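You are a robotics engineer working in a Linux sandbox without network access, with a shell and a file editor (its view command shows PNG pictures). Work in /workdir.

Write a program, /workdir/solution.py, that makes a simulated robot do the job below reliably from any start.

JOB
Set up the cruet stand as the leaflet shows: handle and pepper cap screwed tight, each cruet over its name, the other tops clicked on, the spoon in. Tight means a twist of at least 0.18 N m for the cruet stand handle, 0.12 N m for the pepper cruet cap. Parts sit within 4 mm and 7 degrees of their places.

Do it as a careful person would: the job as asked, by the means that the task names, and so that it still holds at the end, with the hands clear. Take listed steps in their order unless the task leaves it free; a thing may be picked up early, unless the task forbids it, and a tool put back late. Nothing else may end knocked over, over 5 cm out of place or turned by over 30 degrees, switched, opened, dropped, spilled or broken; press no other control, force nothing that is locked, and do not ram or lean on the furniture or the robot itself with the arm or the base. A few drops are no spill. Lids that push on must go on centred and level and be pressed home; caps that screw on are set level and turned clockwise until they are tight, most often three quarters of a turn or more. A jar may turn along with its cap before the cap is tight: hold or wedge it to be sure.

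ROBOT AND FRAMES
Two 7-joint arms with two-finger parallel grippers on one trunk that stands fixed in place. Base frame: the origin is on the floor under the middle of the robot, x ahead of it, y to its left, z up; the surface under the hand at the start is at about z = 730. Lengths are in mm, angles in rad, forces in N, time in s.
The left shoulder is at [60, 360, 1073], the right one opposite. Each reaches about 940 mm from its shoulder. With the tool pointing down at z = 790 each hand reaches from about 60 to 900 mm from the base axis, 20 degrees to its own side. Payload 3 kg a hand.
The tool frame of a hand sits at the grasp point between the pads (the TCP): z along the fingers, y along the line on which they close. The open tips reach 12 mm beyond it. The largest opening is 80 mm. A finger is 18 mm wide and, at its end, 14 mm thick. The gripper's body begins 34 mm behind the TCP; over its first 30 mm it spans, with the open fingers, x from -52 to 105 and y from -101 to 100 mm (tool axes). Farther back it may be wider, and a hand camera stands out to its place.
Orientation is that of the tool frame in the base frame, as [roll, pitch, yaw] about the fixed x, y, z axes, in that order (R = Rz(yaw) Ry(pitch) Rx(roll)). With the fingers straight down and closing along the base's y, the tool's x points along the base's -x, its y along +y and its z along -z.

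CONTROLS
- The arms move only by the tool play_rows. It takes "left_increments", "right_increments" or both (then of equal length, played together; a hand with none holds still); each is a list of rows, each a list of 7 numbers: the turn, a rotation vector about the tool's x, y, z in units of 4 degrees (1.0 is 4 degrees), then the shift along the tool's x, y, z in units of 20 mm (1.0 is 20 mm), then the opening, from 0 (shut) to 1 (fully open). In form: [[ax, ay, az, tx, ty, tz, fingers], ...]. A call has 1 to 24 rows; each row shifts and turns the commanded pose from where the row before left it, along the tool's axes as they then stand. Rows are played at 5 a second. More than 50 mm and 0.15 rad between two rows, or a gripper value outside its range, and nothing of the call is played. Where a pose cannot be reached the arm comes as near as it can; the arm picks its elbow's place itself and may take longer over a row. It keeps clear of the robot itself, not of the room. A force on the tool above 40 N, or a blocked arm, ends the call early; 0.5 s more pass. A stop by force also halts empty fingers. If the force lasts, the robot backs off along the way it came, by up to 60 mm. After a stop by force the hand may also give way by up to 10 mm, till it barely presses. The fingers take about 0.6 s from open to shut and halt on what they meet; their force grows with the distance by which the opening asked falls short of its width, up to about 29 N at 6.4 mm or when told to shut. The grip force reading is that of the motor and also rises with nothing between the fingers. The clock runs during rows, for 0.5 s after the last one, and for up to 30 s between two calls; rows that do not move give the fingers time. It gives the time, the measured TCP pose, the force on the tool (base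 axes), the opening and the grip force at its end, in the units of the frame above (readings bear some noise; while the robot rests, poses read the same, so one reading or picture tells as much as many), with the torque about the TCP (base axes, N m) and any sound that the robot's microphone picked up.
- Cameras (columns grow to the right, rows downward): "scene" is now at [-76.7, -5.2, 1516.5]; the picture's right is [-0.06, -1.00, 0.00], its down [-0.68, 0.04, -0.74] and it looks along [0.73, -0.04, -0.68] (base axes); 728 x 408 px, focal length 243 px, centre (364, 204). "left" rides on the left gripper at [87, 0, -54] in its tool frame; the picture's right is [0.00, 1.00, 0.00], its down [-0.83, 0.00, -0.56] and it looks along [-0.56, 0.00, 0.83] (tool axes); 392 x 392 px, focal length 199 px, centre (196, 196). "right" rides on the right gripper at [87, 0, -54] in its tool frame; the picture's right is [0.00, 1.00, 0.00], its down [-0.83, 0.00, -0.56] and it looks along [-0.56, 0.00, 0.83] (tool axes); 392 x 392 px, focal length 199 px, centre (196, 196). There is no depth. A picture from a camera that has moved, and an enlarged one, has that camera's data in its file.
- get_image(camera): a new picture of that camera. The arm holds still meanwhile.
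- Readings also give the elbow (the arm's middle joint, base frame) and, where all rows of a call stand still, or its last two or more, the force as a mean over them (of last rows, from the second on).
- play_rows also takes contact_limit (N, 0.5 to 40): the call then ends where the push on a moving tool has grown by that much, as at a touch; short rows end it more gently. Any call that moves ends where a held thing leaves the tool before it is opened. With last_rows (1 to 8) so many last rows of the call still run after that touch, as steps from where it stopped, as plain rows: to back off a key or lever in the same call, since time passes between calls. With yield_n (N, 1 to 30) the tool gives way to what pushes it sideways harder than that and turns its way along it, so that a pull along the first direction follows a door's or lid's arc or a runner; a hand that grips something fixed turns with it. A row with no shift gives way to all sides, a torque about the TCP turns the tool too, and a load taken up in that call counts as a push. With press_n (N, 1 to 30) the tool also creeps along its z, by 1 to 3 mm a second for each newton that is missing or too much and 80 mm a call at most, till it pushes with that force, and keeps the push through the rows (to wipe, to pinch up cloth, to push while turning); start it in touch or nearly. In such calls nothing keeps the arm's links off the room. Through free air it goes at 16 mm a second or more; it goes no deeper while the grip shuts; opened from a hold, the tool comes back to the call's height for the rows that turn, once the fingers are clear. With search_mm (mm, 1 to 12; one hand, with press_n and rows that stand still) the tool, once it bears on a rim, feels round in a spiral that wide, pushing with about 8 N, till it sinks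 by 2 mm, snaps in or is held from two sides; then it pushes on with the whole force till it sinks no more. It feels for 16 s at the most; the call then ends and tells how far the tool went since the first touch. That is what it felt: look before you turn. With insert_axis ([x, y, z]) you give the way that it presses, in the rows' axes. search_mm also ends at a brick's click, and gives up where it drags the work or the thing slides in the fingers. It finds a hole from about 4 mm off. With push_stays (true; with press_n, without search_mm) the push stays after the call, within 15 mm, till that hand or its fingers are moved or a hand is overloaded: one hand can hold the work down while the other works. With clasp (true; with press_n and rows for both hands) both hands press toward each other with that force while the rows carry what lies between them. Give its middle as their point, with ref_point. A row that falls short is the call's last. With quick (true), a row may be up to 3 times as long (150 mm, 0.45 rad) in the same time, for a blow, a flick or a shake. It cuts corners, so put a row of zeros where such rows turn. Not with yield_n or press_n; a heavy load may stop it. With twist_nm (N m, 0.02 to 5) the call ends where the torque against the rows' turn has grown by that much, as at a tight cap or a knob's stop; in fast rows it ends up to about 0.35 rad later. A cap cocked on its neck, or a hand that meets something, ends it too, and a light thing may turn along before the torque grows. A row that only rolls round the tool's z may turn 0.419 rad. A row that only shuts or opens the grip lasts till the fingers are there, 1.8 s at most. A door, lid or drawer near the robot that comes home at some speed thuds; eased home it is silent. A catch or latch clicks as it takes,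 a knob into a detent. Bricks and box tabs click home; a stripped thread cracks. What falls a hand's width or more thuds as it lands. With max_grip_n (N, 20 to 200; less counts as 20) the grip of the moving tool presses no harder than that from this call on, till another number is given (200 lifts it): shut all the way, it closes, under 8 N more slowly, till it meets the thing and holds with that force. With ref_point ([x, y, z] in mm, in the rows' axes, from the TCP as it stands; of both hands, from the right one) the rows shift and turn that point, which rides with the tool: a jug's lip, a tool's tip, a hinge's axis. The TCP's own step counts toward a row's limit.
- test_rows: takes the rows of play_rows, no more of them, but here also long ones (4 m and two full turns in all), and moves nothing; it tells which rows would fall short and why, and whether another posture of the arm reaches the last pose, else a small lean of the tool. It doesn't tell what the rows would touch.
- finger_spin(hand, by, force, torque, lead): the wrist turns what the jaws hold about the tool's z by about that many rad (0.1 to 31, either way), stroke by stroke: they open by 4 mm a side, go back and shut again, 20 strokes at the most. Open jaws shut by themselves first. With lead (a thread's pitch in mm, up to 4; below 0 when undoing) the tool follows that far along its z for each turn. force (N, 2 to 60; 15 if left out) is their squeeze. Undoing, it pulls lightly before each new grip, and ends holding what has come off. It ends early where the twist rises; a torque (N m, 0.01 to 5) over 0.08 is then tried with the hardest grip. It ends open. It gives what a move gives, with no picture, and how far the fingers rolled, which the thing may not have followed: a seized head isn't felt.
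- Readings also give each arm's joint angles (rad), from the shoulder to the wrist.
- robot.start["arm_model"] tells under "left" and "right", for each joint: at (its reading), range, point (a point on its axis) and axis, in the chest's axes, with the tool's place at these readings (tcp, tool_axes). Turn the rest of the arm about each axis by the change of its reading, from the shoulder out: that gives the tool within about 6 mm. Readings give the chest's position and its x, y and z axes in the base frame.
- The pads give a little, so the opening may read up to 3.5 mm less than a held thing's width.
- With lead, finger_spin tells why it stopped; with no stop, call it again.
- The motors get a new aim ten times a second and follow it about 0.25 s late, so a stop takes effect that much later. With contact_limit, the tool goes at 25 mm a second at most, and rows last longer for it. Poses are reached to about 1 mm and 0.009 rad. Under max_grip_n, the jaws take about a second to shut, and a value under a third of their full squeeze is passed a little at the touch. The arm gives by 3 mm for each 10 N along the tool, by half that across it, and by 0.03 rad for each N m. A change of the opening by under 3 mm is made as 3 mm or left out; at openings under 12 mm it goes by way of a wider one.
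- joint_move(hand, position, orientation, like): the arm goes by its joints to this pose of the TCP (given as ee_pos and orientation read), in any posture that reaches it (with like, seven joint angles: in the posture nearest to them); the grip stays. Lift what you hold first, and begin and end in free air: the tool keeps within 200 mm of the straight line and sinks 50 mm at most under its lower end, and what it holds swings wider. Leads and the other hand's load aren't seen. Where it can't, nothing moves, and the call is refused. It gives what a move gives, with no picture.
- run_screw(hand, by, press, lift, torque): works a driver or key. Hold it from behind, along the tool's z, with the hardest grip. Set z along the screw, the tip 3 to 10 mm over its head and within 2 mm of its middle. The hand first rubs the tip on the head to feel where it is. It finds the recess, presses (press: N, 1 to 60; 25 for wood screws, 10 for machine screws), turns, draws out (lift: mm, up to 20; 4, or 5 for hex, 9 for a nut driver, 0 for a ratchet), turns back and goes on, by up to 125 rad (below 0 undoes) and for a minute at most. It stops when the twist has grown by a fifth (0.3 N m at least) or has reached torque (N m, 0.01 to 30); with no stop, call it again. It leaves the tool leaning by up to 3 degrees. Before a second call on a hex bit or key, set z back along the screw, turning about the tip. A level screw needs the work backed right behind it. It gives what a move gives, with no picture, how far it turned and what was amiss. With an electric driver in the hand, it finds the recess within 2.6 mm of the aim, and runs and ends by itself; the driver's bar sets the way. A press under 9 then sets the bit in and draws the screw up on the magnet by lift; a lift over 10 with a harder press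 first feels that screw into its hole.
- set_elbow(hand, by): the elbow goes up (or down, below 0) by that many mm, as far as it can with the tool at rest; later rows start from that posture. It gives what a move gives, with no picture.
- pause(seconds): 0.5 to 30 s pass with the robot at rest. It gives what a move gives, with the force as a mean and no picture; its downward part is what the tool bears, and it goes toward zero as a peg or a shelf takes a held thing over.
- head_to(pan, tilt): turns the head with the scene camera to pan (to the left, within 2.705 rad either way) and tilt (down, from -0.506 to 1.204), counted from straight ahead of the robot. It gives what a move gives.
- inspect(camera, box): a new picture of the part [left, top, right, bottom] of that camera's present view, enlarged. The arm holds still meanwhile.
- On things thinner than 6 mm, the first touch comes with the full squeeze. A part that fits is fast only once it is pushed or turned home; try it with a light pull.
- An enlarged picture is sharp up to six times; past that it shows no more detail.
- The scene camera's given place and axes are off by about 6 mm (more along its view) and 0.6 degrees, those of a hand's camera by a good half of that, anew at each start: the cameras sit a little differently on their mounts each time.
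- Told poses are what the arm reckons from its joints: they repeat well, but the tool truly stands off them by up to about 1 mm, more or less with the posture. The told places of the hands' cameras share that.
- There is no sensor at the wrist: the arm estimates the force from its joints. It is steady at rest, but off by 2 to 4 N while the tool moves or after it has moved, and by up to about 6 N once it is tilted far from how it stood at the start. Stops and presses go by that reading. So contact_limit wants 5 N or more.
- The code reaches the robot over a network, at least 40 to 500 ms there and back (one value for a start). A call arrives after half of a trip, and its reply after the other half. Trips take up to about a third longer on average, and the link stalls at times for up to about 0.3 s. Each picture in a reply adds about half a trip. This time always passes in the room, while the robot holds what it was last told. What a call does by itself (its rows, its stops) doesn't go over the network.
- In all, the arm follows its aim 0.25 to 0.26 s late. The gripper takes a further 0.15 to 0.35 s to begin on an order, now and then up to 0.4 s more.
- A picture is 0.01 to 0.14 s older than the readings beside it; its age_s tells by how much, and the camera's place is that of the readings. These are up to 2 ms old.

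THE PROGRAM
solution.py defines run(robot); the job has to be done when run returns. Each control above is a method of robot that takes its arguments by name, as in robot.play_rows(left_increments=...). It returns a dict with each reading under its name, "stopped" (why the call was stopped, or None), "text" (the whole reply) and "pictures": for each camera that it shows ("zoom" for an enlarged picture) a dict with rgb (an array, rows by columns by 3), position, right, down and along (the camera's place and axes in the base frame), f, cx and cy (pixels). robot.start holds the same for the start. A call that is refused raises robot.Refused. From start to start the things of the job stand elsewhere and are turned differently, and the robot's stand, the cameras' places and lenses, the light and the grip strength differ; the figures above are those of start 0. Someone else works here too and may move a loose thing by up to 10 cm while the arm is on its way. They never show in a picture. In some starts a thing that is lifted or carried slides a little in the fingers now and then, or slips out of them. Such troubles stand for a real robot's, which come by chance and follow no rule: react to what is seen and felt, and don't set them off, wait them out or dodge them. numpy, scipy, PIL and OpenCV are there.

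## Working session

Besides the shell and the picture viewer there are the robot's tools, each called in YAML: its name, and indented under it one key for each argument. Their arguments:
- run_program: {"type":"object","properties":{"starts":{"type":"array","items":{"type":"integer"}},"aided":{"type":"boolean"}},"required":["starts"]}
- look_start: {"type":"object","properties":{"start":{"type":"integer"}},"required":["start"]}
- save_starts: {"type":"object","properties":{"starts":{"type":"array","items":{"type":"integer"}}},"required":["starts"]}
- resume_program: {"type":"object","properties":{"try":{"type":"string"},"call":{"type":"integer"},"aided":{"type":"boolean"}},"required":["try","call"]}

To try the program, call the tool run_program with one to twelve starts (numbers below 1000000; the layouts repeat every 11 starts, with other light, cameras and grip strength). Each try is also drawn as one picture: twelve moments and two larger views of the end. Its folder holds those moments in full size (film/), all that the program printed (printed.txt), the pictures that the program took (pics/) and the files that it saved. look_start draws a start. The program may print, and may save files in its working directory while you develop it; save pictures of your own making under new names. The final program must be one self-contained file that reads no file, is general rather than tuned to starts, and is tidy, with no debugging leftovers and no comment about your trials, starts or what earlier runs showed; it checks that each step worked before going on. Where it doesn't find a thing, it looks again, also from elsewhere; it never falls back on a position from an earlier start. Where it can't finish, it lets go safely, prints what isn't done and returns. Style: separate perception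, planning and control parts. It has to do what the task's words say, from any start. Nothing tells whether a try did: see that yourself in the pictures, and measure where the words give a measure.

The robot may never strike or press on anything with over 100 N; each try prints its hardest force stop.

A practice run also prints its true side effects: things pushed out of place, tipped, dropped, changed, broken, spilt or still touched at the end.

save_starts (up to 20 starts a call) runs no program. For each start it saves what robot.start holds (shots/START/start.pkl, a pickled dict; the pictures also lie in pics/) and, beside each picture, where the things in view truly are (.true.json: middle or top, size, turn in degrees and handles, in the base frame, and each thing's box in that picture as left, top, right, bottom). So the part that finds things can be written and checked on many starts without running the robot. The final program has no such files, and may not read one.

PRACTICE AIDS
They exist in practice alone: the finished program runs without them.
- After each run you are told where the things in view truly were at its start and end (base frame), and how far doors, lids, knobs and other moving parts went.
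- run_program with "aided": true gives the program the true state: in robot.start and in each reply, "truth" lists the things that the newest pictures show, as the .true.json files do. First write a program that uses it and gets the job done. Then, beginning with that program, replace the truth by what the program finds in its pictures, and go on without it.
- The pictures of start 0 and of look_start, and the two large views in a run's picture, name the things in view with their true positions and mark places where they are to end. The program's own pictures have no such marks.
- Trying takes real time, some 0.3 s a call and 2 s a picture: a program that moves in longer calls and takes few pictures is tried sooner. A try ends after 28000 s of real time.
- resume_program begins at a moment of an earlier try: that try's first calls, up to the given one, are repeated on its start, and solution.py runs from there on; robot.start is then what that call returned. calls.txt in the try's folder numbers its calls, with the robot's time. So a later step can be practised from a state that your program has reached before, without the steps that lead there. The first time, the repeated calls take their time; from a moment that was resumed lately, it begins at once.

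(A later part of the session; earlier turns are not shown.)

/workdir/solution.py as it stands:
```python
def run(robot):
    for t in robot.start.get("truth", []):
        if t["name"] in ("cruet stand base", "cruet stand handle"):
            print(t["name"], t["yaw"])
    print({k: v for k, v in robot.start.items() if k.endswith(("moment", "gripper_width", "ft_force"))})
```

```bash
cd /workdir && cp /tmp/final_v4.py solution.py && cmp solution.py runs/058_start171/solution.py && cmp solution.py runs/057_start160/solution.py && echo "final restored" && python -c "import solution; print(solution.run)" && grep -nE "open\(|truth|pickle|np\.load|imread|imwrite|print\(|start [0-9]|trial|debug" solution.py; grep -n "#" solution.py | grep -v "# ===" ; python - <<'EOF'
from PIL import Image
import glob
fs=sorted(glob.glob('/workdir/runs/05[78]_start1*/pics'))
import os
ims=[]
for d in fs:
    z=sorted(glob.glob(d+'/*zoom*.png'), key=os.path.getmtime)
    ims.append(Image.open(sorted(z)[-1]).convert('RGB').resize((400,400)))
W=Image.new('RGB',(1600,1200))
for i,im in enumerate(ims): W.paste(im,(400*(i%4),400*(i//4)))
W.save('/workdir/tmp/ends.png'); print(len(ims))
EOF
```

```text
final restored
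<function run at 0x7fda3669eb60>
2447:        print(f"The handle is tight, with {torque:.2f} N m.")
2489:                    print(f"The cap is tight, with {torque:.2f} N m.")
2541:                print("Not done:", "; ".join(goals))
2551:                print(f"While trying to {goals[0]}: {mishap}.")
21:# Geometry
115:# Shapes
120:# Where two faces meet: point, direction, both normals, the way across, both colours, length.
122:# What a camera sees of the seams: `inside` is the colour on the side that `outward` leaves.
351:# The things of the job, and the gripper
354:PITCH = 28.28           # each name lies this far from the post, along and across the base
355:PLATE = 14.0            # height of the base's plate
357:TABLE_HEIGHT = 730.0    # roughly; the pictures tell it exactly
412:# anchor: a point deep in the part's colour.  bands: (from, to, radius) where it may be gripped.
413:# host and seat: what it goes on, and where.  depth: how far it goes in.
414:# tilts: how it usually rests.  spins: the sides from which it can be gripped.
415:# length: for a grip from end to end.  grain: how coarse the search for it may be.
477:# In the tool frame; the finger is the one on the +y side, with its pad at y = 0.
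491:# Perception
495:# How the hues look once the cream name disc reads CREAM_LEVEL: the mean and the spread of the
496:# logarithms of red over green and of green over blue.  Steel stands for all greys.
841:# grip: the part's pose in the tool frame.  fits: all such poses found since it was taken, or last slid.
1054:# Planning
1058:AMPLE, TIGHT = 12.0, 2.5    # gaps between the robot and other things: plenty, and the least
1059:PLAY = 5.0                  # gap between an open finger and the thing that it takes or leaves
1060:RUN_UP = 50.0               # the open hand comes and goes this far along its fingers
1061:DROPS = (3.0, 10.0)         # how far above the board a thing may be let go: as a rule, and at most
1062:CAP_GRIP, CAP_STROKE = 75.0, 110.0      # the fingers' height on the pepper cruet, and their turn
1063:BOW_GRIP = 109.0                        # their height on the handle
1064:STROKE_ENDS = {"left": -205.0, "right": -50.0}  # how far clockwise a hand turns from above
1065:STAND_RANGE = 90.0      # how far the stand may be slid from the board's middle
1200:Grasps = namedtuple("Grasps", "tool width cost")        # the tool's pose in the part's frame
1201:Station = namedtuple("Station", "pose lift")            # a part at rest, and its way up from there
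1202:Access = namedtuple("Access", "cost tool joints")       # for each grasp and side, at a station
1600:# Control
1704:        with catch_warnings(action="ignore"):   # at gimbal lock, any of the equal angles will do
1804:# Handling: looking for things, taking them and putting them in place
1810:OVERRUN = 20.0      # how much deeper than expected a hand feels for the touch
1822:    # ---- getting about
1884:    # ---- looking
2021:    # ---- taking and leaving
2299:# The job
2302:HANDLE_TWIST, CAP_TWIST = 0.18, 0.12    # N m asked for
2303:SURE, SPARE = 0.05, 0.10                # N m on top: what has to be read, and what is aimed at
2304:HANDLE_TURN = 1095.0                    # about how far the handle's thread runs
2306:ATTEMPTS, PATIENCE = 6, 20              # mishaps that may happen in one step, and in all
12
```

View /workdir/tmp/ends.png

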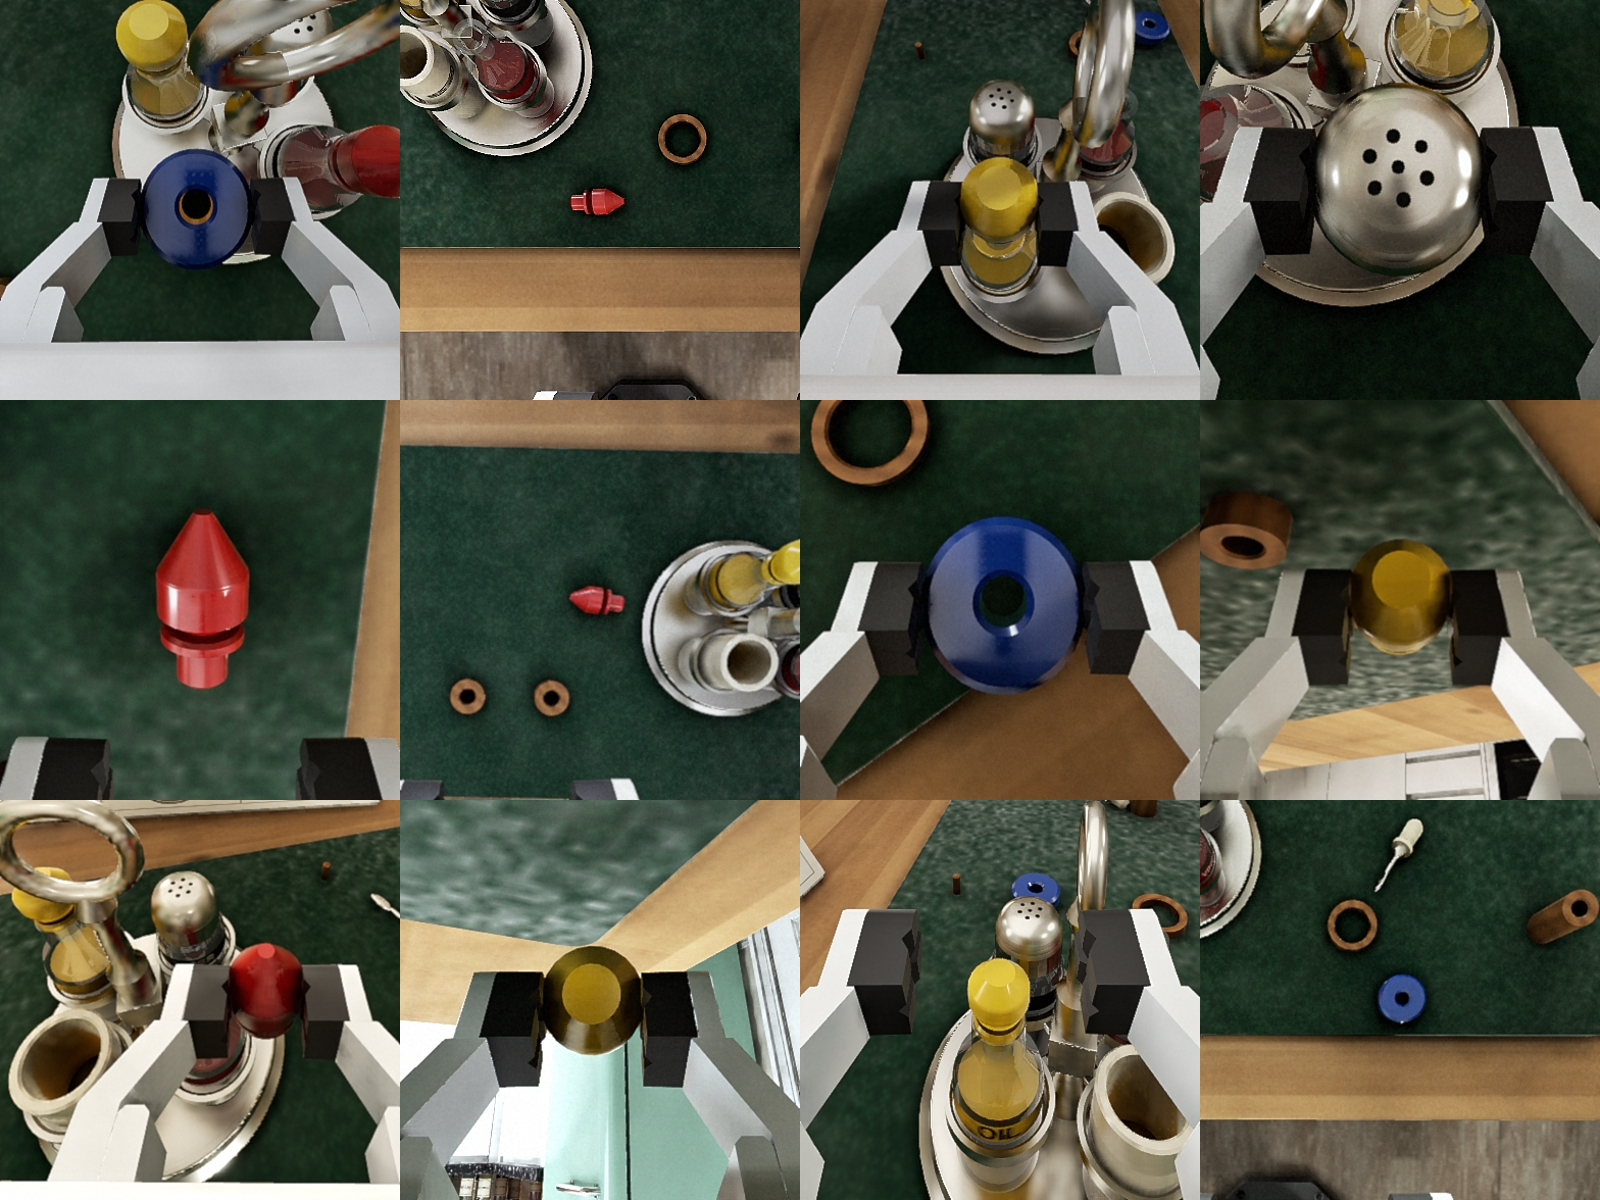

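```bash
cd /workdir && python - <<'EOF'
from PIL import Image
import glob, os
ims=[]
for d in sorted(glob.glob('/workdir/runs/05[78]_start1*/pics')):
    z=max(glob.glob(d+'/*zoom*.png'), key=lambda f:int(os.path.basename(f).split('_')[0]))
    print(z)
    im=Image.open(z).convert('RGB'); w,h=im.size
    ims.append(im.crop((w//5,h//5,4*w//5,4*h//5)).resize((400,400),Image.LANCZOS))
W=Image.new('RGB',(1600,1200))
for i,im in enumerate(ims): W.paste(im,(400*(i%4),400*(i//4)))
W.save('/workdir/tmp/ends.png')
EOF
rm -rf __pycache__; cmp solution.py /tmp/final_v4.py && echo final; grep -n "^ORDER" -A3 solution.py
```

```text
/workdir/runs/057_start160/pics/1064_zoom.png
/workdir/runs/057_start161/pics/1144_zoom.png
/workdir/runs/057_start162/pics/1214_zoom.png
/workdir/runs/057_start163/pics/1369_zoom.png
/workdir/runs/057_start164/pics/1132_zoom.png
/workdir/runs/057_start165/pics/1153_zoom.png
/workdir/runs/058_start166/pics/1080_zoom.png
/workdir/runs/058_start167/pics/1278_zoom.png
/workdir/runs/058_start168/pics/1132_zoom.png
/workdir/runs/058_start169/pics/1193_zoom.png
/workdir/runs/058_start170/pics/1215_zoom.png
/workdir/runs/058_start171/pics/1096_zoom.png
final
360:ORDER = ("frame", "handle", *CRUETS, *TOPS, "spoon")
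361-NAMES = {"oil cruet": (YELLOW, 1, 1), "pepper cruet": (BLACK, 1, -1),
362-         "mustard cruet": (CREAM, -1, 1), "vinegar cruet": (RED, -1, -1)}
363-
```

View /workdir/tmp/ends.png

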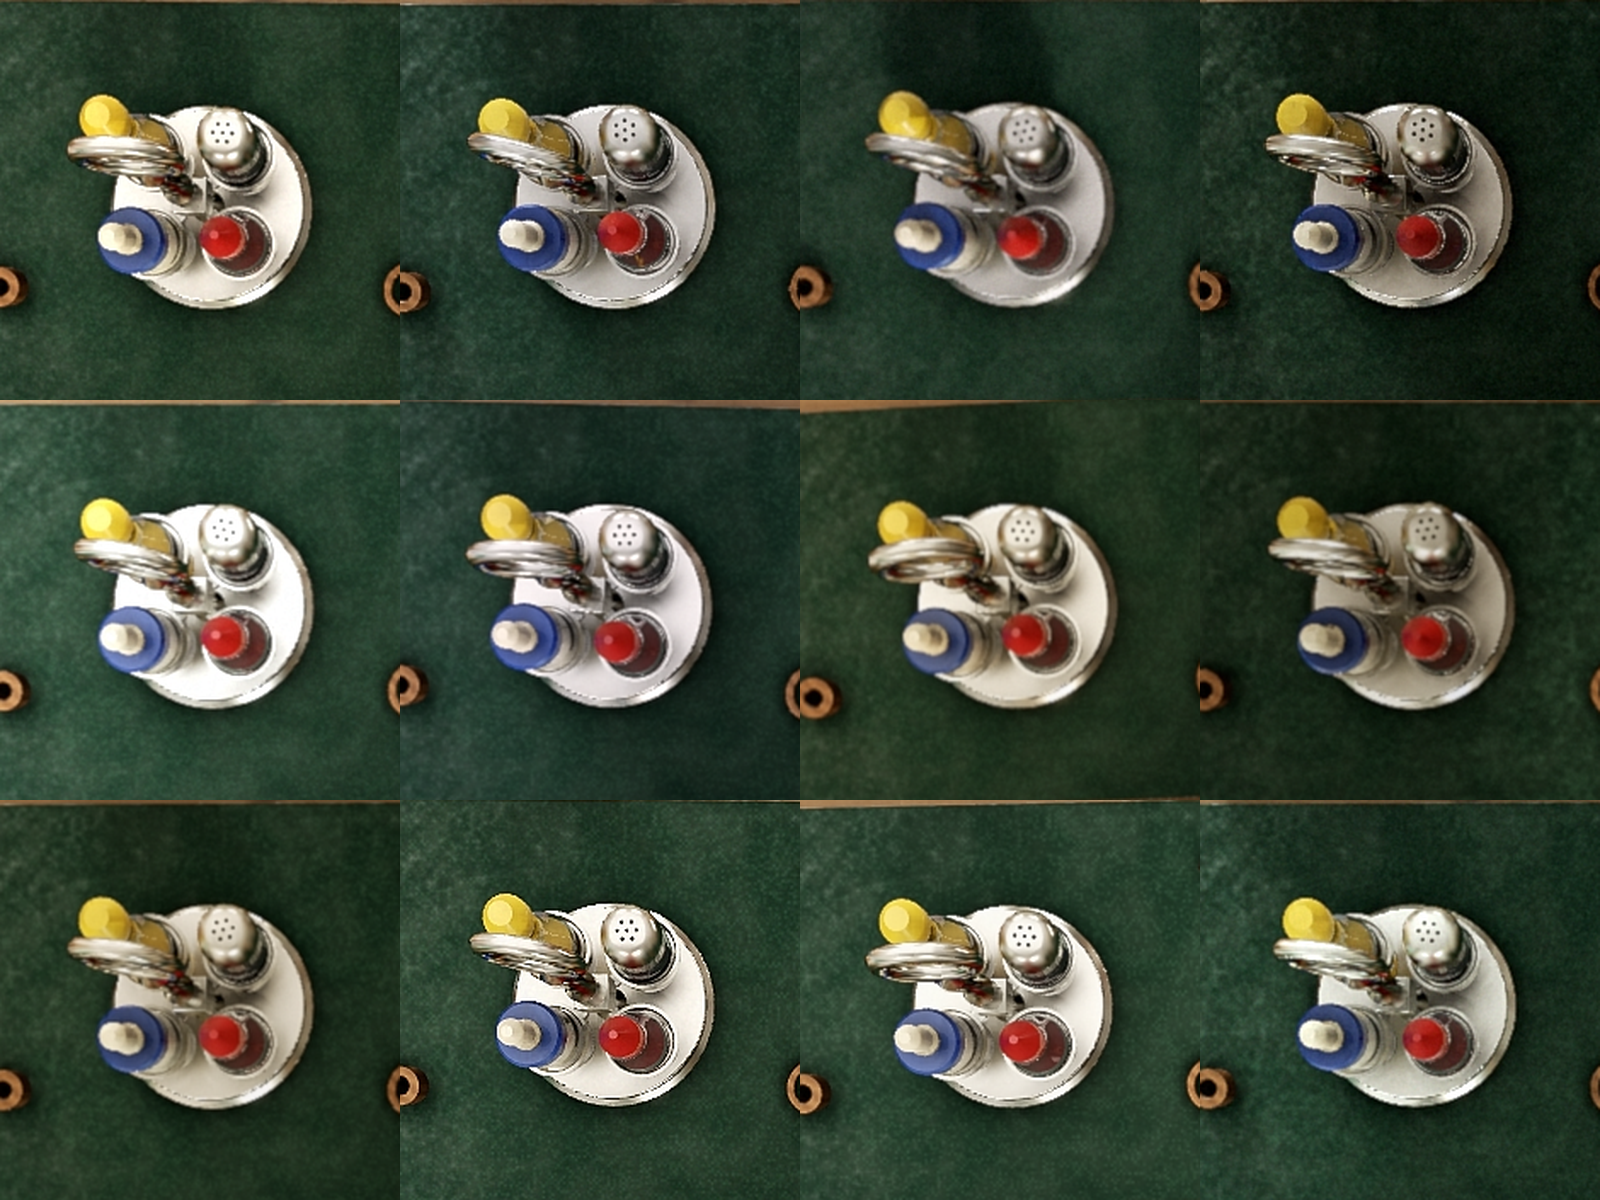

